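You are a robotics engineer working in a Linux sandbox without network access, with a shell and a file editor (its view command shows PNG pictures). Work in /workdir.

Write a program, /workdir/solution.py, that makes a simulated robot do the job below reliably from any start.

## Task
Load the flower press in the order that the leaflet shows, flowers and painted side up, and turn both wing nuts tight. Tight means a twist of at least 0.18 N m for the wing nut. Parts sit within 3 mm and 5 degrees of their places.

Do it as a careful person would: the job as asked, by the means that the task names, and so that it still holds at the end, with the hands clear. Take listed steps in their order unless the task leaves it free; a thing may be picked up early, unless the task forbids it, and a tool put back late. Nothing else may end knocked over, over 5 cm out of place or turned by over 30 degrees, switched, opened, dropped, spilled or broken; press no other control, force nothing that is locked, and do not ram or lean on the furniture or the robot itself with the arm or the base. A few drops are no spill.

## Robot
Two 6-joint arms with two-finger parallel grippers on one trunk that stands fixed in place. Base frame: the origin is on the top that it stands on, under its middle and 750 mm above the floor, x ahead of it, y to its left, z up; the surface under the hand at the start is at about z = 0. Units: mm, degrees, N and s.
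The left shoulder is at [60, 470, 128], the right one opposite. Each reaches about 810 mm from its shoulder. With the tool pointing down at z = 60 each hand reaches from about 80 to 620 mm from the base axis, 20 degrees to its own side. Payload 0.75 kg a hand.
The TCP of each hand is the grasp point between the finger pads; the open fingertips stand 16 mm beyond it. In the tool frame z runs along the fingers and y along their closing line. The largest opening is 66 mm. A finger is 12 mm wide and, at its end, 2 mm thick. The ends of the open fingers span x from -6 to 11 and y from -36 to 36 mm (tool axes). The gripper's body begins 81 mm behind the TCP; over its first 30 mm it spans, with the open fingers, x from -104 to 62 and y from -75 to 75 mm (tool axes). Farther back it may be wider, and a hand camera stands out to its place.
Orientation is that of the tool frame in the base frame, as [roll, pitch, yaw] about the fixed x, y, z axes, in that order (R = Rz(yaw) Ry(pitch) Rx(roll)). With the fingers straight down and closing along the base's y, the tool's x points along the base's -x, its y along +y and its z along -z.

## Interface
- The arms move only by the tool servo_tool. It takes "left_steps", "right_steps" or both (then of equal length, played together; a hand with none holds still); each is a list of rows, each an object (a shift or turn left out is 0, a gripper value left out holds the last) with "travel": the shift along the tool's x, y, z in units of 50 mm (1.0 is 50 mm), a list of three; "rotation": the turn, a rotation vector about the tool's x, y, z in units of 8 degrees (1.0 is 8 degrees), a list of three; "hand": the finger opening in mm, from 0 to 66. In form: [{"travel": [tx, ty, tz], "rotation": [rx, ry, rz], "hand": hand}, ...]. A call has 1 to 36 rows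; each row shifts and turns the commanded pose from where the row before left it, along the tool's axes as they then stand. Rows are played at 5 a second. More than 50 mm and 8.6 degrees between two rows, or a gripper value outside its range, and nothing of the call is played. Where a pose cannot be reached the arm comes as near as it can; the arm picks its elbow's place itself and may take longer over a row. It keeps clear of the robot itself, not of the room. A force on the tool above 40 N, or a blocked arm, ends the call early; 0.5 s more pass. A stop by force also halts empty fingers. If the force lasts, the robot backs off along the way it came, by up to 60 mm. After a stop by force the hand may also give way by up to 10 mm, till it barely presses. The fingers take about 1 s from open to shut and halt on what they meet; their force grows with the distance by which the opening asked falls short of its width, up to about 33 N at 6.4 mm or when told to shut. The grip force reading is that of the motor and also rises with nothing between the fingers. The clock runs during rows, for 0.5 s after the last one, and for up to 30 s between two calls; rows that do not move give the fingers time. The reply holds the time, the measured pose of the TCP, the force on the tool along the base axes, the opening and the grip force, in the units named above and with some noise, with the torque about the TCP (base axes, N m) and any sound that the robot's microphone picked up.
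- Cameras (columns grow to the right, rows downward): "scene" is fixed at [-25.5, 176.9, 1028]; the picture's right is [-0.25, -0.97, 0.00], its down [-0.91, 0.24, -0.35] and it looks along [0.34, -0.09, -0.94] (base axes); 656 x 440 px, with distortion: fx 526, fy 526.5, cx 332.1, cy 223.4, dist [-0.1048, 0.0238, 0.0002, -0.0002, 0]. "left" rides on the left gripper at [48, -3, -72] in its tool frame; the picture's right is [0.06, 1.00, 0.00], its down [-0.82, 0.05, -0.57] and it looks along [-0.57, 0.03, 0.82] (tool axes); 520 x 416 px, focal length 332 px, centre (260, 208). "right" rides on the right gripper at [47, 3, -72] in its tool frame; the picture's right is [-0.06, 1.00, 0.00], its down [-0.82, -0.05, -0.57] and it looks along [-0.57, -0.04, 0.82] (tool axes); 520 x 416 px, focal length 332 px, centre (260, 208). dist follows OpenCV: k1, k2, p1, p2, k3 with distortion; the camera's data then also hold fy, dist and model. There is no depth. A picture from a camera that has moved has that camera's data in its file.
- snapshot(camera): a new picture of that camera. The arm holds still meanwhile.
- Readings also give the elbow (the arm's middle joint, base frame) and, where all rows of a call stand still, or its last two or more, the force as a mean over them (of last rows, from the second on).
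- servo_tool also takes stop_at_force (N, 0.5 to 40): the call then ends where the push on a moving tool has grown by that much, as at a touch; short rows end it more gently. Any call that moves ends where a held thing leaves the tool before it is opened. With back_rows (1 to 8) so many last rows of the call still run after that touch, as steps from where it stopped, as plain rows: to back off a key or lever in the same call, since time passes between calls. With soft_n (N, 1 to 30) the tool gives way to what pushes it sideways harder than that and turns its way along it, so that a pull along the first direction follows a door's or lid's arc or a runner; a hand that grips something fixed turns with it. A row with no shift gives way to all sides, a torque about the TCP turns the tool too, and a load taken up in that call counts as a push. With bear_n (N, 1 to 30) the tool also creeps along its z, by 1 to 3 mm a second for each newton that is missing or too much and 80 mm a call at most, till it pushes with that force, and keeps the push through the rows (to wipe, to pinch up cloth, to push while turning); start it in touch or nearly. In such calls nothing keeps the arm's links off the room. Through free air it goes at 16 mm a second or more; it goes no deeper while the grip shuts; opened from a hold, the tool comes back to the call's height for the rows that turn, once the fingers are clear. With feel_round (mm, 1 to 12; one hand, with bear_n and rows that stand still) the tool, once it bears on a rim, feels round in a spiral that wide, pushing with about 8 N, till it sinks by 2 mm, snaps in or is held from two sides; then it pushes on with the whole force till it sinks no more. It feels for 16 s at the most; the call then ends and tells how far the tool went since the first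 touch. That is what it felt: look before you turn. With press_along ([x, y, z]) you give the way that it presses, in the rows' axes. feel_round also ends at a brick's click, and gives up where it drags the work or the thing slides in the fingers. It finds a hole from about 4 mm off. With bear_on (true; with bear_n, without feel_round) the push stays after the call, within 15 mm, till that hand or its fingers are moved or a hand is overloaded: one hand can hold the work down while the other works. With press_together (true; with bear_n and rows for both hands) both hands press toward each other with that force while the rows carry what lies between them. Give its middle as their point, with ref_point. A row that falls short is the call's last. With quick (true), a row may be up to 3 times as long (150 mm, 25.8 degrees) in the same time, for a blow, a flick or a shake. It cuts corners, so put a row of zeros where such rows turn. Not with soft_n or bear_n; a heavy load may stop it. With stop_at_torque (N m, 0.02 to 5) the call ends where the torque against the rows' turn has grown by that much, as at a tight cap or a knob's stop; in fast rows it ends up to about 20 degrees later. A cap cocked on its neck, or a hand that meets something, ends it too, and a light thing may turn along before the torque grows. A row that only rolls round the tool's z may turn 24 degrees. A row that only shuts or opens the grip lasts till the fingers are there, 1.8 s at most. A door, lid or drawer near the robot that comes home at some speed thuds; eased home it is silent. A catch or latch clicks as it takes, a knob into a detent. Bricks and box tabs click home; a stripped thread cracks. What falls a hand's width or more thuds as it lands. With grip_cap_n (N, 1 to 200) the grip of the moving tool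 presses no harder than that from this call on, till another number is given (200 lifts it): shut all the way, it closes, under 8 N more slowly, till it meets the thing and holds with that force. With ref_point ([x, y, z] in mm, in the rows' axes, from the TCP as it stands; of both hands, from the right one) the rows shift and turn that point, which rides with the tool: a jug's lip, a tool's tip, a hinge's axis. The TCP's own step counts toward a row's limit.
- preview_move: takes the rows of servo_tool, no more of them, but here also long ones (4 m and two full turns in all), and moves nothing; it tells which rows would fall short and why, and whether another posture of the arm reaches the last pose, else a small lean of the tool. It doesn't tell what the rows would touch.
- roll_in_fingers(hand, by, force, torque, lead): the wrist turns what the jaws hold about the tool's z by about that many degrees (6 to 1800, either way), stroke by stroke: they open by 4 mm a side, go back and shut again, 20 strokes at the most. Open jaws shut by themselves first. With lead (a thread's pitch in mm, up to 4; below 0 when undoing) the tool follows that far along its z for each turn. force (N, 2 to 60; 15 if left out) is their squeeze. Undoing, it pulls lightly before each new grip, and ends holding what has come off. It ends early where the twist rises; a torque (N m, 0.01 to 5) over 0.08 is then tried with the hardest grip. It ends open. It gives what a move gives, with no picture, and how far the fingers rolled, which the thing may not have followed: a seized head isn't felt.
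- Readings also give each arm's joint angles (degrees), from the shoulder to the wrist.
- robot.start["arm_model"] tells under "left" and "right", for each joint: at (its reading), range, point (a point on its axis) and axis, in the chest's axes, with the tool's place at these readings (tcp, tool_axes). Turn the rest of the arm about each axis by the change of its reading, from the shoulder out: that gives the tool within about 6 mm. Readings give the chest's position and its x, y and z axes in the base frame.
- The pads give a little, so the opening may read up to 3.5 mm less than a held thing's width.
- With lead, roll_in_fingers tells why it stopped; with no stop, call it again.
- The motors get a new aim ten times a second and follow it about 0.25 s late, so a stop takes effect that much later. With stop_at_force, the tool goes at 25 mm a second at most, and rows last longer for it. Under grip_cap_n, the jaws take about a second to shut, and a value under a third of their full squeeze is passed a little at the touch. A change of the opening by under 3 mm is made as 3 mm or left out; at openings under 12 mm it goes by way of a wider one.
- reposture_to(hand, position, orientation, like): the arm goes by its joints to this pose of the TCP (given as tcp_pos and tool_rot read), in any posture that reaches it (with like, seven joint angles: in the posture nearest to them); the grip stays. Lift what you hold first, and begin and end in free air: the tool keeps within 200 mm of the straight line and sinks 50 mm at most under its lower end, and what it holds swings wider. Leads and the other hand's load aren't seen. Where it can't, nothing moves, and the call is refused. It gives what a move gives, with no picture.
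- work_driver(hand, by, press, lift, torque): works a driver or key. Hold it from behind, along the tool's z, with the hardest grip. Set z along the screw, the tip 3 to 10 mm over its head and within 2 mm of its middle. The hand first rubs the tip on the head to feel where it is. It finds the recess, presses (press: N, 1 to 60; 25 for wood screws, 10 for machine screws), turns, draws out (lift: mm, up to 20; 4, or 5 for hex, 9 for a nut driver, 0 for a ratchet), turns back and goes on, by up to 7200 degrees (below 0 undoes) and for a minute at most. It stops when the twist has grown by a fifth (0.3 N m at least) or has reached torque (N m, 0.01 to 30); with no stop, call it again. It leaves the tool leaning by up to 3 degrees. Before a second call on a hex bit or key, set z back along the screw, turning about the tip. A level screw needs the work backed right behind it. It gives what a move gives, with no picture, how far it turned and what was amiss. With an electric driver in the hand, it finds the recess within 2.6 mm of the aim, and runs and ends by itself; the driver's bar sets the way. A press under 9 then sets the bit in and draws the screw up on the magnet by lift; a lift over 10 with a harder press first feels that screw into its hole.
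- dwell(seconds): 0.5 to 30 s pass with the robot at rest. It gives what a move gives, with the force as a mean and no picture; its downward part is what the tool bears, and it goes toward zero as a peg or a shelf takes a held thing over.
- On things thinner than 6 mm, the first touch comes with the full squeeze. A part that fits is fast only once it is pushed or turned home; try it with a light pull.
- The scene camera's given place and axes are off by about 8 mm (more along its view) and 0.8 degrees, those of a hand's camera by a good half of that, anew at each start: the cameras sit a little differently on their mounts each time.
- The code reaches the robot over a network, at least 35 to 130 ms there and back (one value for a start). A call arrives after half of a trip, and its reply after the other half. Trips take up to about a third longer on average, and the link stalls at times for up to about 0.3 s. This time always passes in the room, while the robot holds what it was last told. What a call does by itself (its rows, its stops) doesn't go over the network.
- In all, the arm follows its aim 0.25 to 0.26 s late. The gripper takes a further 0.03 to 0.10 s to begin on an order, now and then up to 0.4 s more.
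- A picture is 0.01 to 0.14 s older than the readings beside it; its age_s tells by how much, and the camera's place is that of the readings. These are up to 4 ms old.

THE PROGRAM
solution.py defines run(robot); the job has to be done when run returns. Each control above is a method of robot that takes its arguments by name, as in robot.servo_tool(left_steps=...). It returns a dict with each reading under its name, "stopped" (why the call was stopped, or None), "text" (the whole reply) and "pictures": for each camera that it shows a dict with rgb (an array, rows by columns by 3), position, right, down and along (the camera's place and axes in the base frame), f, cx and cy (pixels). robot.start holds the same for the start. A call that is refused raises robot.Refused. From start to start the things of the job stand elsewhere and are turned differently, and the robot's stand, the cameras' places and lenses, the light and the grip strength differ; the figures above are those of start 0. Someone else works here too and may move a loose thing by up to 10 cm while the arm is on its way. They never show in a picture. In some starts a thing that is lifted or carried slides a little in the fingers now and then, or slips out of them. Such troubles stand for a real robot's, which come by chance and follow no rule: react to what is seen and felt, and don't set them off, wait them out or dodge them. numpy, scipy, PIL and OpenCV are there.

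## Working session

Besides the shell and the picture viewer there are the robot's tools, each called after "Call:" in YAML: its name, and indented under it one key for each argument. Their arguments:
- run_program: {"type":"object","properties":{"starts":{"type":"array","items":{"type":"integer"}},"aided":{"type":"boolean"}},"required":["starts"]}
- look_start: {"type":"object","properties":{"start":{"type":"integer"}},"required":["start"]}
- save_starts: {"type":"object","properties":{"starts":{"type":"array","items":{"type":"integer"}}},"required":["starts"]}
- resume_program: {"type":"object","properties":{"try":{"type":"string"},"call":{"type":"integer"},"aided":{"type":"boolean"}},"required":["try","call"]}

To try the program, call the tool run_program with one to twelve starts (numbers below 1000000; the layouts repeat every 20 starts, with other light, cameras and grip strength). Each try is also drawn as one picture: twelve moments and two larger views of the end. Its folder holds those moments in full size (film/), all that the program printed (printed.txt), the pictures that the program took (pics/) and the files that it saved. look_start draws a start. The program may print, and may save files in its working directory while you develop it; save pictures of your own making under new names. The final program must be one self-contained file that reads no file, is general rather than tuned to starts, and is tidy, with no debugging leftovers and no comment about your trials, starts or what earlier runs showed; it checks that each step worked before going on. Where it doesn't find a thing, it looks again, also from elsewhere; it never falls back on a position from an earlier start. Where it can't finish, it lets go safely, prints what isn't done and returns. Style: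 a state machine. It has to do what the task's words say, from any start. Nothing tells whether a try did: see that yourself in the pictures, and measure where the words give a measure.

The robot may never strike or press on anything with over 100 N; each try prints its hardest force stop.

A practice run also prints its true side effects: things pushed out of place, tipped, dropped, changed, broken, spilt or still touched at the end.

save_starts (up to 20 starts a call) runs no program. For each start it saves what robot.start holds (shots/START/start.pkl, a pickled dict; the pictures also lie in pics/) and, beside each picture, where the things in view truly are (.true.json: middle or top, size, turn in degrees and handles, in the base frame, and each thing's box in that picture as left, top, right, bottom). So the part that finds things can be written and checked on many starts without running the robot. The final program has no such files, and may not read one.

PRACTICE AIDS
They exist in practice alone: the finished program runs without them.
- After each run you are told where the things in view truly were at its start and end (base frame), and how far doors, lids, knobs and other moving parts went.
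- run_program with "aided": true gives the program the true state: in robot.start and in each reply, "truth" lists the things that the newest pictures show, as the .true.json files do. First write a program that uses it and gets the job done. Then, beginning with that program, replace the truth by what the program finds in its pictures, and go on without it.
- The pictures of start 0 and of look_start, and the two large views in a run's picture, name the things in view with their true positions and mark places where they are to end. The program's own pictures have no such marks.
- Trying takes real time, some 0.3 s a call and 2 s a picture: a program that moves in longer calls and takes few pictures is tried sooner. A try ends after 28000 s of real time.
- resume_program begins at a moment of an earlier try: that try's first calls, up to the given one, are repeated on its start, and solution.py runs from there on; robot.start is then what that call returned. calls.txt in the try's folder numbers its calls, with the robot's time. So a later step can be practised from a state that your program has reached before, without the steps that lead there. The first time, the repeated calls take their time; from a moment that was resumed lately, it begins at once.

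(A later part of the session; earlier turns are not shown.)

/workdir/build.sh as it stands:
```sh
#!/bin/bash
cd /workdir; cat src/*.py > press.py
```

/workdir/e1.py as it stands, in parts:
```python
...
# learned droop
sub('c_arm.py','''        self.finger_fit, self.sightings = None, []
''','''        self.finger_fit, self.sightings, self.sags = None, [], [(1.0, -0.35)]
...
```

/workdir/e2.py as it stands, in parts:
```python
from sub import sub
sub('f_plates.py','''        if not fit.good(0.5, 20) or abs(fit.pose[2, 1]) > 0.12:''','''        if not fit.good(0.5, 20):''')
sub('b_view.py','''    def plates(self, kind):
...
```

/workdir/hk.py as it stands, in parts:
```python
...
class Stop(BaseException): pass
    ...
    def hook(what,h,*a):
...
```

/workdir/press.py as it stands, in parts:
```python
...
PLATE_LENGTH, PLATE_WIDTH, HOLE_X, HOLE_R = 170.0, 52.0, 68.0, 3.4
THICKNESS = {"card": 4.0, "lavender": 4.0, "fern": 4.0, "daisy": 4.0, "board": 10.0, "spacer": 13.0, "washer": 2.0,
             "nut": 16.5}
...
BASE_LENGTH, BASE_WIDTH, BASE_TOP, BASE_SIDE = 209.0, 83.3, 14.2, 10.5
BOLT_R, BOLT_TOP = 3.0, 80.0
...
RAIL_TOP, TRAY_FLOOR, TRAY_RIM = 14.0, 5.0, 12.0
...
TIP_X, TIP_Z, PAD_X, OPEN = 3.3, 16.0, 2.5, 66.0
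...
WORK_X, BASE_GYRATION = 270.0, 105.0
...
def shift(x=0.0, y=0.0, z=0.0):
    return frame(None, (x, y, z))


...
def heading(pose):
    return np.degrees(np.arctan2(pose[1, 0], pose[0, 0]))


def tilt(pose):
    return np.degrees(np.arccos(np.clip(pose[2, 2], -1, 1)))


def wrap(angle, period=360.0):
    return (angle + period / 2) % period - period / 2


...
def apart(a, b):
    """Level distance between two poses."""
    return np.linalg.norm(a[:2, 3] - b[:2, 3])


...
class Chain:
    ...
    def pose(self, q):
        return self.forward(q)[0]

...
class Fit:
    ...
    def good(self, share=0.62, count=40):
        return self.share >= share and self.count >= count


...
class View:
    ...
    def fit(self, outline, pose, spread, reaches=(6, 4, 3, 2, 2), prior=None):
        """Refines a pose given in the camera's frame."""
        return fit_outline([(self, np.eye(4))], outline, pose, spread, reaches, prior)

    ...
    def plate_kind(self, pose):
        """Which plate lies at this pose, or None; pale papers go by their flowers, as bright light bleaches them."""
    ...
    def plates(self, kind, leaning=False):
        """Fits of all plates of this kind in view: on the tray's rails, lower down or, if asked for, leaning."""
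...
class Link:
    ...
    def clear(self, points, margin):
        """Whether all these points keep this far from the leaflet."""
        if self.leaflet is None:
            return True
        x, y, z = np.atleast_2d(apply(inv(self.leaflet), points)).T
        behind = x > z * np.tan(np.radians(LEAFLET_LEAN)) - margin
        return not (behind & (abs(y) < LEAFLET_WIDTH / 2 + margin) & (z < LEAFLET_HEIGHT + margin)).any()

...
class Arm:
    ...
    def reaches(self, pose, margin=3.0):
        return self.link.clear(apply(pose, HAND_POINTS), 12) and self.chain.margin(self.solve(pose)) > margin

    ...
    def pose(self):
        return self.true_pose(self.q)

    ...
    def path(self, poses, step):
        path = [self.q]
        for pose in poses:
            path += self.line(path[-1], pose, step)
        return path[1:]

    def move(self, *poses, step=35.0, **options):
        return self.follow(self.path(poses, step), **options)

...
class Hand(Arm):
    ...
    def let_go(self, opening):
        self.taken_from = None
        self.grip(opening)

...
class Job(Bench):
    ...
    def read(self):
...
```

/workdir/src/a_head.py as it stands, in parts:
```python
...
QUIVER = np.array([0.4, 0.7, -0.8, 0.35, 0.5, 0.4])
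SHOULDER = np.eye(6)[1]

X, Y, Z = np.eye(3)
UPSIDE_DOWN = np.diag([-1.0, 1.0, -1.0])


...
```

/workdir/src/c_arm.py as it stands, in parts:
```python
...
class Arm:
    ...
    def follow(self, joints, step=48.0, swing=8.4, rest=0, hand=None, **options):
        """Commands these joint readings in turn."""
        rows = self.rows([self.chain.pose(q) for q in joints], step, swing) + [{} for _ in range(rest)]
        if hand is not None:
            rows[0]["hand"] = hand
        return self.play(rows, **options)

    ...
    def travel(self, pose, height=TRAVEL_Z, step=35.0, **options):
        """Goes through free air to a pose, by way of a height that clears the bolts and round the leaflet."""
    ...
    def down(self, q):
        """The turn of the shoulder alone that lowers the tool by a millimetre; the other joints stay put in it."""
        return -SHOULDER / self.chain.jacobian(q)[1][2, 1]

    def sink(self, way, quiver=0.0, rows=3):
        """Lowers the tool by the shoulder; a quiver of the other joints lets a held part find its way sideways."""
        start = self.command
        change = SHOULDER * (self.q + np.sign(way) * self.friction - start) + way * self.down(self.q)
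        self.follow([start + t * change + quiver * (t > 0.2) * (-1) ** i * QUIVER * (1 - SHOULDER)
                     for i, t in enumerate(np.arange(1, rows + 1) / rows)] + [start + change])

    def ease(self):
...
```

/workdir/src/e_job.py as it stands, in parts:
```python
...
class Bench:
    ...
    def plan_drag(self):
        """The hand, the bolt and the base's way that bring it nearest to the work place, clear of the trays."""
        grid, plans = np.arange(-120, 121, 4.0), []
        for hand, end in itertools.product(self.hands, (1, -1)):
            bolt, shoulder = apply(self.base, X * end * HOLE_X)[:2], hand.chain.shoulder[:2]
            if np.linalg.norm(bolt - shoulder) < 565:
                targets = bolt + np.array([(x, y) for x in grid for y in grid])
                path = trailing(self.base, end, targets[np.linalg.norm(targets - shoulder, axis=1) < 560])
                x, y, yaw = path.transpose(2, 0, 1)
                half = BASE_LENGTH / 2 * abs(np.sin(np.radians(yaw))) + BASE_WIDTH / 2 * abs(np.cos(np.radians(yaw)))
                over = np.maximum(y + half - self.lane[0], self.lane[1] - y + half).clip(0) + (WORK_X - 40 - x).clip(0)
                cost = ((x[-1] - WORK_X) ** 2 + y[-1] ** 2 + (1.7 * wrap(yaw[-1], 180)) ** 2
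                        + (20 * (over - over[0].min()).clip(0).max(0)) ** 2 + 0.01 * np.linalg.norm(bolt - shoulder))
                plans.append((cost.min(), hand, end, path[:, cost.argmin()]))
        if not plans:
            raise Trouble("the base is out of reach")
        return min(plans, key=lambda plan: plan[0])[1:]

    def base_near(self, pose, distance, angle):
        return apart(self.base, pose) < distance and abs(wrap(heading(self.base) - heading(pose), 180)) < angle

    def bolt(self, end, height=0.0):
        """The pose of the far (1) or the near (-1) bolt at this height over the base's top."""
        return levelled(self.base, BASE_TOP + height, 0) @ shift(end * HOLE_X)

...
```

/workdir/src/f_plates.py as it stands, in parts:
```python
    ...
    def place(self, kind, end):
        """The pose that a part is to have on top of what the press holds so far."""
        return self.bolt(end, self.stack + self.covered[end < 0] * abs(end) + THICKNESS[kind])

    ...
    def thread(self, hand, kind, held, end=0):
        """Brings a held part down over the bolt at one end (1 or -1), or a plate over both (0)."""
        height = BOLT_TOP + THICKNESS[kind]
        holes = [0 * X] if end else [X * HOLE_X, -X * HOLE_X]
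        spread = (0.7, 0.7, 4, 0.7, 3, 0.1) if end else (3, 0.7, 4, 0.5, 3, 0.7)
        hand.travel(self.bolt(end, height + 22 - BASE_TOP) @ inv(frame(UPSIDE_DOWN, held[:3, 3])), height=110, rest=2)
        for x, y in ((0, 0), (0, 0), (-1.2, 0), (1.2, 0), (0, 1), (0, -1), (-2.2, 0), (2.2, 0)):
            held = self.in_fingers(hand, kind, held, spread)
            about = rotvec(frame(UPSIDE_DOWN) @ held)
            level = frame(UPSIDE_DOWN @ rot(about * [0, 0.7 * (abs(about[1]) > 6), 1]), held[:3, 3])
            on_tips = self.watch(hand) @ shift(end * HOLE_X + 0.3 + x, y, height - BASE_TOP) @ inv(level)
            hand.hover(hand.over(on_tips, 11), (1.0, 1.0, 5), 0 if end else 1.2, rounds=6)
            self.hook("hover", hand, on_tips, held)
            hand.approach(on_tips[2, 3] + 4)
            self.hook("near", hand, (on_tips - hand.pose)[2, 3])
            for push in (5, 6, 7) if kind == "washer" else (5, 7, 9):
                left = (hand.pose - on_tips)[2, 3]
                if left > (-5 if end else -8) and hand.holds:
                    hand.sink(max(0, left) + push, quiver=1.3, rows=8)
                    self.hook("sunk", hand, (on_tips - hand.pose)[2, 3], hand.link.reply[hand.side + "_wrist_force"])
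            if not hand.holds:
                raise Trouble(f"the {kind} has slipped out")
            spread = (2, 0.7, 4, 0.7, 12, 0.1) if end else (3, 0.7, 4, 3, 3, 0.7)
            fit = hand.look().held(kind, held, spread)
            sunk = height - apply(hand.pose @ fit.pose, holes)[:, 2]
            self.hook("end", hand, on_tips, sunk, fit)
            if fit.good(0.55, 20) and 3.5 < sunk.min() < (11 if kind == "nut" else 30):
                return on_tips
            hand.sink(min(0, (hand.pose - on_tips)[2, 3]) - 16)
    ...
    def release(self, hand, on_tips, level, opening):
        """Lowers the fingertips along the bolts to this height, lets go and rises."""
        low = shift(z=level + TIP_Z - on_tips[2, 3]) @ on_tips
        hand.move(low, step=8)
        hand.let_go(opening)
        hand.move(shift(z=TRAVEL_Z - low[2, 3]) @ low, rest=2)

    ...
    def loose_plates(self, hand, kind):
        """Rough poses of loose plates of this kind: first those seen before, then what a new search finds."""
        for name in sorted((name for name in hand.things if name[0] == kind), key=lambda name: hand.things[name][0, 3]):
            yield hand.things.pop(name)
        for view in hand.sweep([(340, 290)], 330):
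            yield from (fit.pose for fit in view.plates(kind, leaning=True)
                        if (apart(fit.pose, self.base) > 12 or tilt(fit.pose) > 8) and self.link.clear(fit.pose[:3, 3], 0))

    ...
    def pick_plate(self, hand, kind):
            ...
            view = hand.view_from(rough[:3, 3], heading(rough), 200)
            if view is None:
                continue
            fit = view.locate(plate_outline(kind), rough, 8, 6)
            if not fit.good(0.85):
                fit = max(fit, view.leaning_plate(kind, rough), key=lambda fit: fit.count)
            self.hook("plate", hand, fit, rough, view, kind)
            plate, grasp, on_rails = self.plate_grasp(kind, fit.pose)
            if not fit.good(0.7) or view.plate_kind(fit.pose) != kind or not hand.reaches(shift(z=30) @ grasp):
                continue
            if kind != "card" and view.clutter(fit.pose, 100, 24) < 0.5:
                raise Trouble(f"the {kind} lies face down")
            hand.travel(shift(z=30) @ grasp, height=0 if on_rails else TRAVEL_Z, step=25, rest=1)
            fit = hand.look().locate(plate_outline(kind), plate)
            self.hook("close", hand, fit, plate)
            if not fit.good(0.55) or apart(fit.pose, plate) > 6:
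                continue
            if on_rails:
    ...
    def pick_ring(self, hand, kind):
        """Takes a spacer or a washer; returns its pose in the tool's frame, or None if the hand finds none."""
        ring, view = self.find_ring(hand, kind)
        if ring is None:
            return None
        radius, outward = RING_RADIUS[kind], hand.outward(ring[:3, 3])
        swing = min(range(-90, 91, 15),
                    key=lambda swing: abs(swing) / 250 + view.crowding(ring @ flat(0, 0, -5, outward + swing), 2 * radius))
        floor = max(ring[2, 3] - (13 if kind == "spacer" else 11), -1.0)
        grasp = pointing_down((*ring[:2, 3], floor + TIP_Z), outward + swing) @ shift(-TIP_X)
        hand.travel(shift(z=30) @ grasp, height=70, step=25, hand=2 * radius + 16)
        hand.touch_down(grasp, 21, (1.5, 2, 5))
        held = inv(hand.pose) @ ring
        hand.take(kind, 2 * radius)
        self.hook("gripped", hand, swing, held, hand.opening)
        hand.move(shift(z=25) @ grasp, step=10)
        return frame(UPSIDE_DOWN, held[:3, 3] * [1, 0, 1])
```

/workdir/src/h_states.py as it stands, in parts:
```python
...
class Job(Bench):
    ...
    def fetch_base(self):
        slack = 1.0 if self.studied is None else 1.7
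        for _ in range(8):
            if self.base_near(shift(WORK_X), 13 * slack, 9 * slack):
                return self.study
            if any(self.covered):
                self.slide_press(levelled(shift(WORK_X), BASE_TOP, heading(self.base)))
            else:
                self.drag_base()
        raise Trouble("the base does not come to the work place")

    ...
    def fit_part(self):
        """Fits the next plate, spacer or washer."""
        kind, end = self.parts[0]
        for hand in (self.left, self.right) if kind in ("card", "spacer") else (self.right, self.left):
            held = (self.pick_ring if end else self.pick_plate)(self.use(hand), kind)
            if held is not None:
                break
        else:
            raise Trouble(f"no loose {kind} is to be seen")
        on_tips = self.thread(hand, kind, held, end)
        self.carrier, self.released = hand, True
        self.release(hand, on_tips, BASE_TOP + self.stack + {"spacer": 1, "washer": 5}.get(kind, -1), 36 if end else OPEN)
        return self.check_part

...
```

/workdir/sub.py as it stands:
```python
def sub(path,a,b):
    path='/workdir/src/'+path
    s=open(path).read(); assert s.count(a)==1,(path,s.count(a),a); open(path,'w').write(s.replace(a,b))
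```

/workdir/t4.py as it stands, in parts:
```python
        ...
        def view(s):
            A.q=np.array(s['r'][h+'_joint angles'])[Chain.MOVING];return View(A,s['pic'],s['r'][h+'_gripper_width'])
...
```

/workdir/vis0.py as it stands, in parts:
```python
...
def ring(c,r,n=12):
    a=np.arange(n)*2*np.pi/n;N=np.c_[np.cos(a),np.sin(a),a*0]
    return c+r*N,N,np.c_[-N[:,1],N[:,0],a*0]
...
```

```bash
cd /workdir; for s in 34 29 38 39; do echo == $s; grep -v "^STATE\|leaflet" runs/048_start$s/out.txt | sed 's/\.0,/,/g; s/\.0\]/]/g' | cut -c1-175; done
```

```text
== 34
PEG full 0 held [1.96 0.88 7.67] F -1.0 w 20.7 20.7 20.7 moved [-0.3  -0.01 -0.21] dt 1.6 ([290, -452, 15], -94, 0)
BOLT 0.0 miss [1.2 0.5] 1.2/5N/20.7 1.3/7N/20.7 p0 -1 fit 0.84 [ 0.9  9.1  0.1 -0.7] ([201, -1, 82], -102, 1) ([201, 0, 81], -102, 1)
BOLT 0.15 miss [ 0.  -0.5] 5.9/-0N/20.7 p0 -1 fit 0.81 [ 1.   9.  -0.4 -1.2] ([200, -2, 85], -103, 0) ([200, -2, 77], -103, 1)
BOLT 0.4 miss [-0.1 -0.7] 5.6/2N/20.7 p0 -1 fit 0.78 [ 0.8  9.3  0.2 -1.1] ([200, -2, 88], -103, 0) ([199, -1, 77], -103, 0)
BOLT 0.0 miss [-0.1  2.7] 1.1/6N/20.7 1.2/8N/20.7 p0 -1 fit 0.88 [ 0.9  9.2 -0.2 -1.6] ([199, 2, 83], -103, 0) ([198, 2, 82], -103, 1)
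BOLT 0.4 miss [-2.2  1.9] 1.6/8N/19.4 10.1/-1N/19.4 p0 -1 fit 0.87 [  0.    8.6  -4.7 -25.3] ([197, 0, 87], -104, 1) ([197, -1, 73], -117, 19)
REGRIP
PEG full 0 held [4.14 0.64 7.97] F -2.7 w 19.7 19.7 19.7 moved [ 0. -0. -0.] dt 1.6 ([290, -452, 15], -110, 0)
BOLT 0.15 miss [-0.7 -1.9] 1.8/3N/19.7 2.2/8N/19.7 p0 -3 fit 0.77 [ 3.3  9.8  0.4 -5.8] ([195, -2, 89], -117, 1) ([195, 0, 82], -117, 3)
BOLT 0.15 miss [-0.5  1.1] 1.9/3N/19.7 3.0/7N/19.7 p0 -6 fit 0.69 [  3.5   9.   -1.6 -11.8] ([195, 1, 87], -117, 1) ([194, 2, 82], -117, 4)
BOLT 0.0 miss [-1.1  1.7] 1.5/4N/19.7 1.5/6N/19.7 p0 -10 fit 0.79 [ 4.2  7.6 -1.9 -9.1] ([196, 1, 83], -117, 2) ([196, 2, 82], -117, 3)
BOLT 0.4 miss [1.6 1.4] 5.5/-1N/19.7 p0 -9 fit 0.79 [ 4.1  8.  -2.1 -9.3] ([198, 1, 84], -117, 3) ([197, 1, 77], -117, 3)
BOLT 0.0 miss [0.8 1.3] 1.3/6N/19.7 7.2/-0N/19.7 p0 -9 fit 0.71 [ 4.4  7.2 -1.4 -7.6] ([197, 2, 87], -117, 3) ([196, 1, 75], -117, 4)
BOLT 0.15 miss [-0.1  0. ] 5.5/2N/19.7 p0 -8 fit 0.73 [ 4.4  7.1 -2.6 -7.8] ([196, 1, 85], -117, 3) ([196, 2, 77], -117, 4)
BOLT 0.4 miss [-0.9 -1.1] 3.5/1N/19.7 13.9/0N/19.7 p0 -9 fit 0.79 [ 4.8  6.4 -0.6 -7.6] ([195, -1, 86], -117, 3) ([193, -2, 69], -116, 3)
BOLT 0.15 miss [ 1.  -2.9] 3.5/1N/19.7 11.9/1N/19.7 p0 -9 fit 0.78 [ 4.6  6.6 -0.4 -7.8] ([194, -4, 88], -115, 3) ([194, -4, 70], -115, 3)
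BOLT 0.0 miss [ 1.4 -1.6] -0.0/8N/19.7 0.0/8N/19.7 p0 -9 fit 0.76 [ 4.6  6.6  0.1 -7.8] ([194, -5, 84], -115, 3) ([194, -5, 82], -115, 3)
BOLT 0.4 miss [2.4 1.4] 7.2/0N/19.7 p0 -9 fit 0.79 [ 4.5  6.7  0.6 -7.6] ([195, -2, 86], -115, 3) ([193, -2, 75], -115, 2)
BOLT 0.0 miss [-1.4  1.8] 7.5/-1N/19.7 p0 -9 fit 0.66 [  4.7   8.6   3.1 -11.8] ([192, -1, 88], -115, 3) ([192, -3, 72], -115, 3)
BOLT 0.4 miss [-2.4 -0.7] 4.8/-1N/19.7 p0 -10 fit 0.72 [ 4.1  9.   0.2 -8.2] ([191, -3, 89], -115, 2) ([191, -4, 78], -115, 2)
BOLT 0.15 miss [0.4 1.1] 8.9/-1N/19.7 p0 -10 fit 0.77 [  3.7   9.7   0.2 -10. ] ([192, -3, 88], -114, 3) ([192, -5, 74], -114, 2)
BOLT 0.0 miss [ 0.7 -1.7] 1.2/3N/19.7 5.7/2N/19.7 p0 -11 fit 0.81 [ 3.7  9.7  0.7 -9.8] ([192, -6, 84], -114, 2) ([192, -5, 77], -114, 2)
BOLT 0.15 miss [-1.1 -1.7] 4.1/1N/19.7 12.5/0N/19.7 p0 -10 fit 0.75 [ 3.9  9.2  1.3 -9.6] ([190, -6, 87], -114, 2) ([191, -6, 70], -114, 2)
BOLT 0.4 miss [0.8 0.4] 6.4/1N/19.7 p0 -11 fit 0.74 [ 3.9  9.1  1.8 -9.7] ([192, -6, 87], -114, 3) ([191, -6, 76], -114, 2)
FLAT 3 200 [ 144.88 -229.78    1.92] 0.91 held [ 3.77 -0.39 14.24] F 14.6 w 21.1 21.1 21.1 ([142, -168, 94], -113, 0)
FLAT 3 12 [ 146.34 -230.55    1.65] 0.86 held [ 5.09 -0.41 14.72] F 9.4 w 21.1 21.1 21.1 ([144, -169, 93], -115, 1)
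FLAT 8 12 [ 145.39 -233.58    1.58] 0.88 held [ 5.34  0.   14.59] F 28.3 w 33.7 0.0 0.0 None
FLAT 8 200 [ 145.28 -233.45    1.33] 0.89 held [ 3.96  0.01 14.83] F 0.6 w 19.7 19.7 19.7 ([144, -170, 91], -135, 0)
FLAT 0 12 [ 147.92 -229.43    1.47] 0.88 held [ 3.39 -0.84 14.88] F 0.6 w 20.1 20.1 20.1 ([147, -170, 91], -133, 0)
FLAT 0 200 [ 148.48 -229.89    1.77] 0.88 held [ 3.68  0.05 14.39] F -0.1 w 19.7 19.7 19.7 ([145, -170, 92], -133, 0)
== 29
PEG full 0 held [ 3.64 -0.33  8.12] F -1.1 w 20.4 20.4 20.4 moved [-0.09  0.29  0.08] dt 1.4 ([303, -424, 15], -92, 0)
BOLT 0.15 miss [ 0.4 -0.9] 3.5/0N/19.7 11.5/1N/19.7 p0 -1 fit 0.78 [ 0.5  9.8 -0.4 -1.1] ([197, 6, 86], -110, 0) ([197, 7, 71], -118, 2)
BOLT 0.0 miss [-0.7  0.6] 1.5/3N/19.7 2.0/8N/19.7 p0 -2 fit 0.79 [ 0.6  9.4 -0.4 -3.8] ([195, 8, 87], -118, 1) ([195, 8, 82], -118, 2)
BOLT 0.4 miss [-1.   0.7] 6.8/0N/19.7 p0 -3 fit 0.72 [ 0.6  9.4  0.1 -4.2] ([195, 9, 87], -118, 2) ([196, 8, 76], -118, 2)
BOLT 0.0 miss [-1.1  0.1] 1.9/3N/19.7 1.8/6N/19.7 p0 -5 fit 0.81 [ 0.4  9.8 -0.2 -5.5] ([194, 9, 85], -118, 2) ([194, 9, 82], -118, 2)
BOLT 0.15 miss [ 1.3 -0.8] 3.9/-0N/19.7 10.5/2N/19.7 p0 -5 fit 0.83 [ 0.4  9.7 -0.4 -5.1] ([197, 8, 87], -118, 3) ([195, 8, 73], -118, 3)
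BOLT 0.4 miss [-0.2 -0.9] 5.2/-1N/19.7 p0 -5 fit 0.78 [ 0.6  9.3 -0.5 -4.1] ([194, 6, 87], -117, 3) ([195, 7, 78], -117, 3)
BOLT 0.4 miss [ 0.2 -0.2] 7.2/-2N/19.7 p0 -5 fit 0.78 [ 0.5  9.5 -0.2 -4.7] ([194, 7, 90], -117, 3) ([193, 8, 76], -117, 3)
BOLT 0.0 miss [-0.5  0.2] 1.7/6N/19.7 1.7/5N/19.7 p0 -5 fit 0.87 [ 0.5  9.5 -0.6 -4.9] ([192, 8, 87], -117, 3) ([191, 9, 82], -117, 3)
BOLT 0.15 miss [-0.1  0.8] 1.7/4N/19.7 2.1/8N/19.4 p0 -5 fit 0.74 [ 0.3  9.5 -1.6 -6.5] ([192, 9, 90], -117, 3) ([192, 10, 82], -117, 4)
BOLT 0.4 miss [-0.5  2.6] 2.2/5N/19.4 3.2/6N/19.4 p0 -7 fit 0.73 [  0.9   7.7  -1.7 -13.7] ([192, 11, 85], -117, 2) ([190, 12, 82], -117, 8)
BOLT 0.0 miss [-0.3  1.6] 0.7/5N/19.4 0.8/10N/19.4 p0 -13 fit 0.60 [ 0.2  7.9 -1.4 -9.5] ([193, 9, 84], -117, 5) ([193, 10, 82], -117, 5)
BOLT 0.15 miss [-1.9  0.6] 1.0/6N/19.4 1.3/7N/19.4 p0 -14 fit 0.71 [  1.2   7.1  -0.7 -14.2] ([191, 8, 86], -117, 4) ([191, 9, 82], -117, 6)
BOLT 0.15 miss [-2.4  1.7] 0.8/6N/19.4 1.3/4N/19.4 p0 -15 fit 0.86 [  0.8   7.3  -2.1 -20.7] ([191, 10, 83], -117, 5) ([190, 10, 82], -117, 9)
REGRIP
PEG full 0 held [ 1.54 -1.43  7.19] F -1.8 w 19.7 19.7 19.7 moved [ 0.06 -0.7  -0.18] dt 1.5 ([304, -426, 15], -102, 0)
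BOLT 0.4 miss [-0.8  0.4] 2.7/2N/19.4 6.4/0N/19.4 p0 -2 fit 0.79 [ 0.2 10.5  0.1 -1.4] ([192, 8, 84], -117, 1) ([191, 9, 74], -117, 1)
BOLT 0.0 miss [-1.2  1.4] 2.0/4N/19.4 2.0/6N/19.4 p0 -4 fit 0.79 [-0.  10.9  0.9 -4.1] ([189, 11, 87], -117, 1) ([189, 12, 82], -118, 0)
BOLT 0.0 miss [-1.9  0.9] 1.4/3N/19.4 1.4/7N/19.4 p0 -2 fit 0.82 [-0.1 11.   0.1 -4.2] ([188, 10, 86], -118, 0) ([188, 11, 82], -118, 0)
BOLT 0.4 miss [-1.4 -0. ] 1.8/3N/19.4 2.5/11N/19.4 p0 -3 fit 0.79 [ 0.2 10.  -1.4 -4.1] ([188, 9, 84], -117, 0) ([189, 12, 82], -117, 3)
BOLT 0.15 miss [-3.1  1. ] 1.5/4N/19.4 1.7/10N/19.4 p0 -4 fit 0.84 [ 0.2  9.9 -1.1 -5.4] ([187, 10, 87], -117, 3) ([188, 11, 82], -117, 4)
BOLT 0.4 miss [-2.  -1.1] 1.7/6N/19.4 5.3/7N/19.4 p0 -6 fit 0.87 [  1.    7.1  -1.7 -31.1] ([188, 8, 88], -117, 2) ([188, 10, 81], -117, 24)
REGRIP
PEG full 0 held [ 8.43 -0.49 17.04] F 7.2 w 19.4 19.4 19.4 moved [-1.83 -2.    0.17] dt 1.6 ([249, -417, 15], -92, 0)
BOLT 0.15 miss [-0.3 -1.3] 7.3/1N/19.4 p0 2 fit 0.67 [ 9.4 15.1 -0.3  3.8] ([190, 8, 85], 109, 2) ([190, 8, 75], 109, 3)
BOLT 0.0 miss [-0.5 -1.4] 3.2/2N/19.4 10.5/1N/19.4 p0 4 fit 0.76 [ 9.3 15.3 -0.   3.5] ([190, 7, 84], 110, 2) ([189, 6, 71], 110, 3)
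FLAT 3 200 [ 139.79 -229.18    0.17] 0.86 held [ 4.39 -0.69 15.86] F 13.5 w 20.9 20.9 20.9 ([131, -172, 94], 115, 0)
FLAT 3 12 [ 138.87 -230.48   -0.33] 0.88 held [ 5.38 -0.98 16.24] F 18.4 w 19.7 19.7 19.7 ([132, -174, 93], 95, 0)
FLAT 8 12 [ 136.61 -231.09   -0.2 ] 0.86 held [ 3.37  0.18 16.15] F 34.0 w 39.6 30.5 30.5 None
FLAT 8 200 [ 136.67 -230.92   -0.63] 0.87 held [ 3.57 -0.6  16.62] F 33.4 w 19.7 19.7 19.7 ([129, -177, 92], 96, 1)
FLAT 0 12 [ 134.23 -230.82   -0.15] 0.88 held [ 5.52  0.14 16.1 ] F 2.1 w 19.7 19.7 19.7 ([128, -176, 96], 96, 0)
FLAT 0 200 [ 131.76 -232.36   -0.17] 0.85 held [ 4.31 -1.21 15.97] F 3.6 w 19.4 19.4 19.4 ([124, -177, 92], 96, 0)
== 38
PEG full 0 held [ 3.54 -0.49  7.97] F -0.5 w 20.8 20.8 20.8 moved [ 0.23 -0.6   0.09] dt 1.6 ([302, -450, 15], -90, 0)
BOLT 0.15 miss [ 0.2 -0.1] 6.4/2N/20.8 p0 -2 fit 0.70 [ 2.1  8.9 -0.3 -1.4] ([209, 15, 87], -103, 0) ([209, 15, 77], -103, 1)
BOLT 0.4 miss [-0.2  0.6] 6.1/0N/20.8 p0 -2 fit 0.70 [ 2.2  8.6  0.  -1.2] ([209, 15, 88], -103, 1) ([209, 15, 77], -103, 0)
BOLT 0.0 miss [ 0.1 -0.9] 3.6/-2N/20.8 7.8/1N/20.8 p0 -3 fit 0.74 [ 2.2  8.7  0.1 -1.3] ([208, 13, 87], -103, 0) ([208, 13, 75], -103, 1)
BOLT 0.0 miss [-0.1 -1.6] 1.1/6N/20.8 1.0/8N/20.8 p0 -3 fit 0.79 [ 1.9  9.1  0.6 -2.9] ([208, 12, 88], -103, 1) ([207, 12, 82], -103, 0)
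BOLT 0.4 miss [0.2 2.3] 7.1/0N/20.7 p0 -2 fit 0.75 [ 2.1  8.8  0.2 -1.6] ([208, 16, 89], -103, 1) ([207, 15, 76], -103, 0)
BOLT 0.15 miss [1.4 0.3] 5.0/2N/20.7 p0 -3 fit 0.74 [ 2.1  8.7  0.1 -1.5] ([208, 15, 88], -103, 1) ([207, 16, 78], -103, 0)
BOLT 0.4 miss [-0.8 -0.4] 2.6/1N/20.7 9.6/2N/20.7 p0 -2 fit 0.79 [ 2.1  8.8 -0.  -1.9] ([205, 15, 85], -103, 0) ([206, 16, 74], -103, 1)
BOLT 0.15 miss [0.3 0.4] 5.7/-0N/20.7 p0 -2 fit 0.72 [ 2.   9.   0.3 -2.4] ([204, 16, 85], -103, 1) ([205, 15, 77], -103, 0)
BOLT 0.0 miss [0.6 1.1] 6.3/0N/20.7 p0 -2 fit 0.74 [ 2.1  8.8  0.8 -2.1] ([205, 16, 89], -103, 1) ([205, 14, 76], -103, 1)
BOLT 0.4 miss [-1.9 -0.2] 3.1/1N/20.7 9.6/-0N/20.7 p0 -2 fit 0.74 [ 2.   8.8  0.2 -2.6] ([202, 15, 86], -103, 1) ([202, 16, 73], -103, 1)
BOLT 0.0 miss [-0.7 -0.5] 0.9/8N/20.7 5.1/3N/20.7 p0 -3 fit 0.69 [ 2.   9.   0.3 -3.7] ([201, 15, 88], -103, 1) ([201, 14, 78], -104, 2)
BOLT 0.15 miss [0.9 0.6] 6.2/-0N/20.7 p0 -4 fit 0.69 [ 2.   9.   0.3 -3.6] ([202, 16, 86], -103, 2) ([202, 16, 77], -103, 1)
BOLT 0.4 miss [-2.   0.7] 1.3/3N/20.7 1.5/8N/20.7 p0 -4 fit 0.75 [ 2.2  8.5  0.1 -6.3] ([199, 17, 86], -104, 2) ([200, 17, 82], -104, 5)
BOLT 0.0 miss [-1.6  0.9] 1.1/4N/20.7 1.4/11N/20.7 p0 -8 fit 0.74 [ 2.1  8.9  0.3 -8.6] ([200, 17, 87], -104, 1) ([200, 18, 82], -104, 1)
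BOLT 0.15 miss [0.3 2.5] 2.3/8N/20.7 10.1/2N/20.7 p0 -9 fit 0.75 [ 2.1  8.8 -0.4 -8.5] ([202, 18, 88], -104, 1) ([202, 18, 73], -105, 1)
BOLT 0.0 miss [-1.9  0.2] 1.6/8N/20.7 1.5/6N/20.7 p0 -9 fit 0.77 [  2.1   8.8   0.6 -10. ] ([199, 18, 87], -105, 0) ([199, 18, 82], -105, 1)
BOLT 0.4 miss [0.2 2. ] 5.5/-0N/20.7 p0 -10 fit 0.74 [ 2.2  8.7 -0.3 -9.6] ([201, 20, 88], -105, 1) ([201, 20, 78], -106, 1)
BOLT 0.15 miss [-0.8  0.6] 4.1/1N/20.7 9.5/2N/20.7 p0 -10 fit 0.77 [  2.2   8.9  -1.5 -10.8] ([200, 20, 86], -106, 0) ([201, 20, 74], -106, 1)
BOLT 0.15 miss [2.  0.8] 1.4/4N/20.7 7.4/0N/20.7 p0 -10 fit 0.75 [  2.1   8.9  -0.6 -10.2] ([202, 20, 88], -106, 0) ([201, 21, 76], -106, 1)
BOLT 0.0 miss [1.  1.8] 2.2/4N/20.7 2.3/9N/20.7 p0 -11 fit 0.73 [  2.1   8.9  -0.4 -10.4] ([201, 22, 87], -106, 0) ([201, 21, 77], -106, 2)
BOLT 0.4 miss [ 1.3 -0.5] 6.9/2N/20.7 p0 -10 fit 0.75 [  2.1   8.8  -0.5 -10. ] ([202, 21, 89], -107, 0) ([200, 21, 76], -107, 1)
FLAT 3 200 [ 147.46 -228.5     1.43] 0.92 held [ 5.17 -1.08 15.17] F 11.7 w 20.6 20.4 20.4 ([150, -169, 93], -99, 0)
FLAT 3 12 [ 145.9  -232.55    1.15] 0.92 held [ 3.77  0.3  15.43] F 14.0 w 19.9 19.9 19.9 ([150, -171, 93], -89, 0)
FLAT 8 12 [ 144.92 -231.75    1.08] 0.89 held [ 4.66  0.06 15.52] F 31.1 w 32.1 14.2 0.0 None
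FLAT 8 200 [ 144.77 -231.96    2.16] 0.93 held [ 4.72 -1.46 14.37] F 28.6 w 27.1 27.6 27.6 None
FLAT 0 12 [ 143.24 -231.85    2.23] 0.92 held [ 4.02  0.11 14.39] F 6.4 w 19.9 19.9 19.9 ([146, -170, 95], -87, 1)
FLAT 0 200 [ 142.3  -230.17    1.63] 0.95 held [ 4.82 -0.24 15.  ] F 0.6 w 19.3 19.3 19.3 ([146, -169, 94], -86, 0)
== 39
PEG full 0 held [ 3.05 -0.41  7.53] F -1.9 w 20.3 20.3 20.3 moved [ 0.1   0.01 -0.  ] dt 1.4 ([284, -446, 15], -96, 0)
BOLT 0.0 miss [0.4 1.4] 5.0/1N/20.3 p0 -3 fit 0.76 [ 2.1  8.2  0.4 -0.9] ([207, 16, 85], -111, 1) ([207, 14, 78], -111, 1)
BOLT 0.15 miss [0.1 1.1] 3.3/-0N/19.5 9.3/2N/19.5 p0 -2 fit 0.75 [ 1.8  9.   0.2 -2.2] ([206, 16, 85], -119, 0) ([207, 16, 74], -119, 1)
BOLT 0.4 miss [-0.4  1.3] 5.7/1N/19.5 p0 -4 fit 0.78 [ 1.8  8.9  0.8 -2.3] ([205, 16, 87], -119, 0) ([205, 17, 78], -119, 0)
BOLT 0.0 miss [-2.8 -0.6] 1.4/4N/19.5 1.4/7N/19.5 p0 -4 fit 0.80 [ 2.   8.5  0.5 -1.5] ([203, 15, 89], -119, 1) ([202, 15, 82], -119, 0)
BOLT 0.4 miss [1.4 1. ] 4.2/-0N/19.5 9.8/1N/19.5 p0 -3 fit 0.81 [ 2.1  8.2  0.2 -1. ] ([207, 16, 86], -120, 1) ([205, 17, 74], -120, 1)
BOLT 0.15 miss [0.9 0.8] 6.2/1N/19.5 p0 -3 fit 0.81 [ 1.9  8.7  0.4 -2. ] ([206, 17, 88], -120, 1) ([206, 17, 77], -120, 0)
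BOLT 0.15 miss [-0.5 -0.1] 2.8/1N/19.5 9.7/2N/19.5 p0 -4 fit 0.75 [ 2.   8.6  0.4 -1.6] ([204, 16, 85], -120, 0) ([205, 15, 74], -120, 1)
BOLT 0.4 miss [-0.3  0.8] 5.7/0N/19.5 p0 -3 fit 0.74 [ 1.9  8.7  0.2 -2. ] ([203, 15, 89], -120, 1) ([204, 16, 78], -119, 0)
BOLT 0.0 miss [0.7 1.2] 7.6/-1N/19.5 p0 -3 fit 0.78 [ 2.2  8.1  0.1 -0.9] ([204, 16, 88], -119, 1) ([204, 14, 76], -119, 1)
BOLT 0.0 miss [-0.   0.6] 6.9/-0N/19.5 p0 -2 fit 0.80 [ 2.2  8.1  0.4 -0.8] ([203, 14, 86], -120, 1) ([203, 13, 76], -120, 1)
BOLT 0.4 miss [0.1 1.3] 1.8/3N/19.5 7.3/1N/19.5 p0 -4 fit 0.78 [ 1.8  8.9  0.3 -2.4] ([203, 14, 86], -119, 1) ([203, 15, 76], -119, 1)
BOLT 0.15 miss [0.9 1.4] 4.0/2N/19.5 10.8/-0N/19.5 p0 -4 fit 0.80 [ 1.8  8.8  0.3 -2.2] ([202, 15, 88], -119, 1) ([201, 14, 73], -119, 1)
BOLT 0.4 miss [-2.6 -1.1] 1.7/4N/19.5 1.9/5N/19.5 p0 -5 fit 0.77 [ 1.9  8.5  0.6 -2.1] ([198, 12, 87], -119, 1) ([199, 14, 82], -119, 0)
BOLT 0.15 miss [-2.6  0.2] 1.2/6N/19.5 1.3/8N/19.5 p0 -3 fit 0.74 [ 2.   8.3  0.7 -2.1] ([199, 13, 87], -119, 1) ([199, 14, 82], -119, 1)
BOLT 0.0 miss [1.3 0.5] 4.6/-1N/19.5 p0 -5 fit 0.82 [ 2.1  8.2  0.3 -1.8] ([202, 14, 86], -119, 1) ([202, 13, 79], -119, 1)
BOLT 0.15 miss [0.6 0.8] 6.5/2N/19.5 p0 -2 fit 0.76 [ 1.8  8.7  0.6 -2.7] ([202, 14, 89], -119, 1) ([201, 14, 76], -119, 1)
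BOLT 0.0 miss [-0.9  0.2] 1.2/4N/19.5 1.2/5N/19.5 p0 -2 fit 0.76 [ 2.   8.3  0.7 -2.2] ([200, 13, 87], -119, 1) ([200, 12, 82], -119, 1)
BOLT 0.4 miss [0.5 0.2] 4.5/-1N/19.5 9.1/0N/19.5 p0 -3 fit 0.73 [ 2.   8.3  0.5 -2.3] ([201, 13, 87], -119, 1) ([200, 13, 74], -119, 1)
BOLT 0.0 miss [ 1.2 -1. ] 1.7/8N/19.5 1.7/8N/19.5 p0 -4 fit 0.67 [ 1.9  8.5  1.3 -2.7] ([201, 11, 87], -119, 1) ([201, 11, 82], -119, 1)
BOLT 0.4 miss [ 1.2 -1.5] 5.2/0N/19.5 p0 -3 fit 0.71 [ 1.9  8.4  1.1 -2.3] ([201, 11, 88], -119, 1) ([199, 11, 78], -119, 0)
BOLT 0.15 miss [-2.   0.8] 1.0/6N/19.5 0.9/7N/19.5 p0 -3 fit 0.78 [ 2.   8.3  1.1 -2.3] ([197, 12, 87], -118, 1) ([198, 12, 82], -118, 1)
FLAT 3 200 [ 146.88 -229.61    1.86] 0.89 held [ 5.04 -0.8  14.69] F 19.8 w 20.7 20.7 20.7 ([146, -169, 93], -113, 1)
FLAT 3 12 [ 145.52 -230.63    1.69] 0.87 held [ 4.78 -0.76 14.78] F 14.1 w 21.4 21.4 21.4 ([146, -168, 96], -113, 1)
FLAT 8 12 [ 145.6  -231.29    1.29] 0.87 held [ 4.22 -0.76 15.09] F 26.2 w 19.9 19.9 19.9 ([147, -164, 93], -132, 1)
FLAT 8 200 [ 146.98 -225.08    2.03] 0.89 held [ 4.55 -0.02 14.5 ] F 28.0 w 19.5 19.5 19.5 ([147, -163, 95], -132, 1)
FLAT 0 12 [ 147.53 -224.79    1.1 ] 0.89 held [ 4.72 -0.63 15.45] F 1.7 w 19.9 19.9 19.9 ([147, -164, 94], -132, 1)
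T the right arm was stopped on its way
```

```bash
cd /workdir; mkdir -p old/src_048 && cp src/*.py old/src_048/; cat > t63.py <<'E'
from sub import sub
sub('a_head.py','''SHOULDER = np.eye(6)[1]
''','''SHOULDER = np.eye(6)[1]
# Row by row, how the joints help a sinking part to find the bolts: all but the shoulder, or the wrist alone in circles.
TREMBLE = np.outer(1.3 * np.array([0, -1, 1, -1, 1, -1, 1, -1]), QUIVER * (1 - SHOULDER))
STIR = np.tile([(0, 0, 0, 0.6 * a, 0.75 * b, 0) for a, b in ((1, 1), (-1, 1), (-1, -1), (1, -1))], (3, 1))
''')
sub('c_arm.py','''    def sink(self, way, quiver=0.0, rows=3):
        """Lowers the tool by the shoulder; a quiver of the other joints lets a held part find its way sideways."""
        start = self.command
        change = SHOULDER * (self.q + np.sign(way) * self.friction - start) + way * self.down(self.q)
        self.follow([start + t * change + quiver * (t > 0.2) * (-1) ** i * QUIVER * (1 - SHOULDER)
                     for i, t in enumerate(np.arange(1, rows + 1) / rows)] + [start + change])
''','''    def sink(self, way, rows=3, shakes=0.0):
        """Lowers the tool by the shoulder; shakes of the other joints let a held part find its way sideways."""
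        start = self.command
        change = SHOULDER * (self.q + np.sign(way) * self.friction - start) + way * self.down(self.q)
        self.follow([*(start + np.outer(np.arange(1, rows + 1) / rows, change) + shakes), start + change])
''')
sub('f_plates.py','''        hand.travel(self.bolt(end, height + 22''','''        shakes, bias = STIR if end else TREMBLE, 1.0 if kind == "washer" else 0.5
        hand.travel(self.bolt(end, height + 22''') if 0 else None
sub('e_job.py','''        hand.travel(self.bolt(end, height + 22''','''        shakes, bias = STIR if end else TREMBLE, 1.0 if kind == "washer" else 0.5
        hand.travel(self.bolt(end, height + 22''') if 'height + 22' in open('src/e_job.py').read() else None
E
python3 t63.py; grep -n "height + 22\|def release\|def loose_plates\|def find_ring" src/*.py
```

```text
src/f_plates.py:23:        hand.travel(self.bolt(end, height + 22 - BASE_TOP) @ inv(frame(UPSIDE_DOWN, held[:3, 3])), height=110, rest=2)
src/f_plates.py:49:    def release(self, hand, on_tips, level, opening):
src/f_plates.py:84:    def loose_plates(self, hand, kind):
src/f_plates.py:132:    def find_ring(self, hand, kind):
```

```bash
cd /workdir; cat > t64.py <<'E'
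from sub import sub
f='f_plates.py'
sub(f,'''        hand.travel(self.bolt(end, height + 22''','''        shakes, bias = STIR if end else TREMBLE, 1.0 if kind == "washer" else 0.5
        hand.travel(self.bolt(end, height + 22''')
sub(f,"((0, 0), (0, 0), (-1.2, 0), (1.2, 0), (0, 1), (0, -1), (-2.2, 0), (2.2, 0))","((0, 0), (0, 0), (1.2, 0), (-1.2, 0), (0, 1), (0, -1), (2.2, 0), (-2.2, 0))")
sub(f,"end * HOLE_X + 0.3 + x","end * HOLE_X + bias + x")
sub(f,'''            for push in (5, 6, 7) if kind == "washer" else (5, 7, 9):
                left = (hand.pose - on_tips)[2, 3]
                if left > (-5 if end else -8) and hand.holds:
                    hand.sink(max(0, left) + push, quiver=1.3, rows=8)
                    self.hook("sunk", hand, (on_tips - hand.pose)[2, 3], hand.link.reply[hand.side + "_wrist_force"])
''','''            for push in (5, 7, 9):
                left = (hand.pose - on_tips)[2, 3]
                stalled = kind == "washer" and push > 5 and left > -2.4
                if left > (-5 if end else -8) and hand.holds and not stalled:
                    hand.sink(max(0, left) + push, len(shakes), shakes)
                    self.hook("sunk", hand, (on_tips - hand.pose)[2, 3], hand.link.reply[hand.side + "_wrist_force"])
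''')
sub(f,'''    def release(self, hand, on_tips, level, opening):
        """Lowers the fingertips along the bolts to this height, lets go and rises."""
        low = shift(z=level + TIP_Z - on_tips[2, 3]) @ on_tips
        hand.move(low, step=8)
        hand.let_go(opening)
''','''    def release(self, hand, on_tips, end):
        """Lowers a part along the bolts till it nears its place or the fingertips near the stack, lets go and rises."""
        top = BASE_TOP + self.stack
        way = min(BOLT_TOP - top - self.covered[end < 0] - 1, on_tips[2, 3] - TIP_Z - top + (-1 if end else 1))
        low = shift(z=-way) @ on_tips
        hand.move(low, step=8)
        hand.let_go(36 if end else OPEN)
''')
sub('h_states.py','''self.release(hand, on_tips, BASE_TOP + self.stack + {"spacer": 1, "washer": 5}.get(kind, -1), 36 if end else OPEN)''','''self.release(hand, on_tips, end)''')
sub(f,"self.stack + self.covered[end < 0] * abs(end) + THICKNESS[kind])","self.stack + self.covered[end < 0] + THICKNESS[kind])")
sub(f,'''    def loose_plates(self, hand, kind):''','''    def is_loose(self, kind, pose):
        """Whether a plate in this pose is neither part of the stack nor a picture on the leaflet."""
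        place = self.place(kind, 0)
        return self.link.clear(pose[:3, 3], 0) and (apart(pose, place) > 12 or (pose - place)[2, 3] > 10
                                                    or abs(wrap(heading(pose) - heading(place), 180)) > 12)

    def loose_plates(self, hand, kind):''')
sub(f,'''            yield from (fit.pose for fit in view.plates(kind, leaning=True)
                        if (apart(fit.pose, self.base) > 12 or tilt(fit.pose) > 8) and self.link.clear(fit.pose[:3, 3], 0))''','''            yield from (fit.pose for fit in view.plates(kind, leaning=True) if self.is_loose(kind, fit.pose))''')
sub(f,'''            if not fit.good(0.7) or view.plate_kind(fit.pose) != kind or not hand.reaches(shift(z=30) @ grasp):
                continue''','''            if not (fit.good(0.7) and view.plate_kind(plate) == kind and self.is_loose(kind, plate)
                    and hand.reaches(shift(z=30) @ grasp)):
                continue''')
sub(f,'''        floor = max(ring[2, 3] - (13 if kind == "spacer" else 11), -1.0)
''','''        floor = max(ring[2, 3] - (13 if kind == "spacer" else 8 if TRAY_RIM - 1 < ring[2, 3] < 25 else 2.5), -1.0)
''')
sub('h_states.py','''        slack = 1.0 if self.studied is None else 1.7
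        for _ in range(8):
            if self.base_near(shift(WORK_X), 13 * slack, 9 * slack):
''','''        for slack in np.linspace(1, 1.7, 8) + 0.7 * (self.studied is not None):
            if self.base_near(shift(WORK_X), 12 * slack, 9 * slack) and abs(self.bolt(1)[1, 3]) < 8 * slack:
''')
sub('e_job.py','''                cost = ((x[-1] - WORK_X) ** 2 + y[-1] ** 2 + (1.7 * wrap(yaw[-1], 180)) ** 2
                        + (20''','''                skew = wrap(yaw[-1], 180)
                cost = ((x[-1] - WORK_X) ** 2 + y[-1] ** 2 + (1.7 * skew) ** 2 + (y[-1] + HOLE_X * np.radians(skew)) ** 2
                        + (20''')
E
python3 t64.py; ./build.sh; python3 -c "import press"; python3 - <<'E'
import sys; sys.path.insert(0,'/workdir')
from off import *
import inspect,off
print(inspect.getsource(off))
E
```

```text
"""offline helpers"""
import pickle, time, json, glob, numpy as np, cv2
import press as P
from press import *
from dev import load, draw, xyh
from mont import mont
np.set_printoptions(precision=2,suppress=True,linewidth=170)
class FakeRobot:
    def __init__(s,start): s.start=start
def pic(png):
    d=json.load(open(png[:-4]+'.json')); d['rgb']=cv2.imread(png)[...,::-1].copy(); return d
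def lview(h,png,opening=66.1):
    p=pic(png); q=h.chain.inverse(camera_pose(p)@inv(h.nominal_mount))
    if q is not None: h.q=q
    return View(h,p,opening)
def last(): return sorted(glob.glob('/workdir/runs/*'))[-1]

class End(BaseException): pass
def records(d):
    out=[]
    with open(d+'/rec.pkl','rb') as f:
        while True:
            try: out.append(pickle.load(f))
            except EOFError: return out
class Replay:
    """gives back the recorded replies of a run, with its pictures"""
    class Refused(Exception): pass
    def __init__(s,d,n0=0):
        s.start=pickle.load(open(d+'/start.pkl','rb')); s.recs=records(d); s.i=0; s.n=n0; s.truth=s.start.get('truth'); s.t=0
        pngs=[p for p in sorted(glob.glob(d+'/pics/*.png'))]
        ns=sum(r[0]=='snapshot' for r in s.recs); s.pngs=pngs[len(pngs)-ns:]; s.k=0
    def __getattr__(s,name):
        def g(**k):
            if s.i>=len(s.recs): raise End('recording over')
            n,a,r=s.recs[s.i]; s.i+=1; s.n+=1
            if n!=name: raise End(f'diverged at {s.n}: {name} for {n}')
            if isinstance(r,str): raise s.Refused(r)
            if name=='snapshot':
                s.png=s.pngs[s.k]; s.k+=1
                r['pictures'][a['camera']]['rgb']=cv2.imread(s.png)[...,::-1].copy()
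            if r.get('truth'): s.truth=r['truth']
            s.t=r.get('time_s',s.t)
            return r
        return g
```

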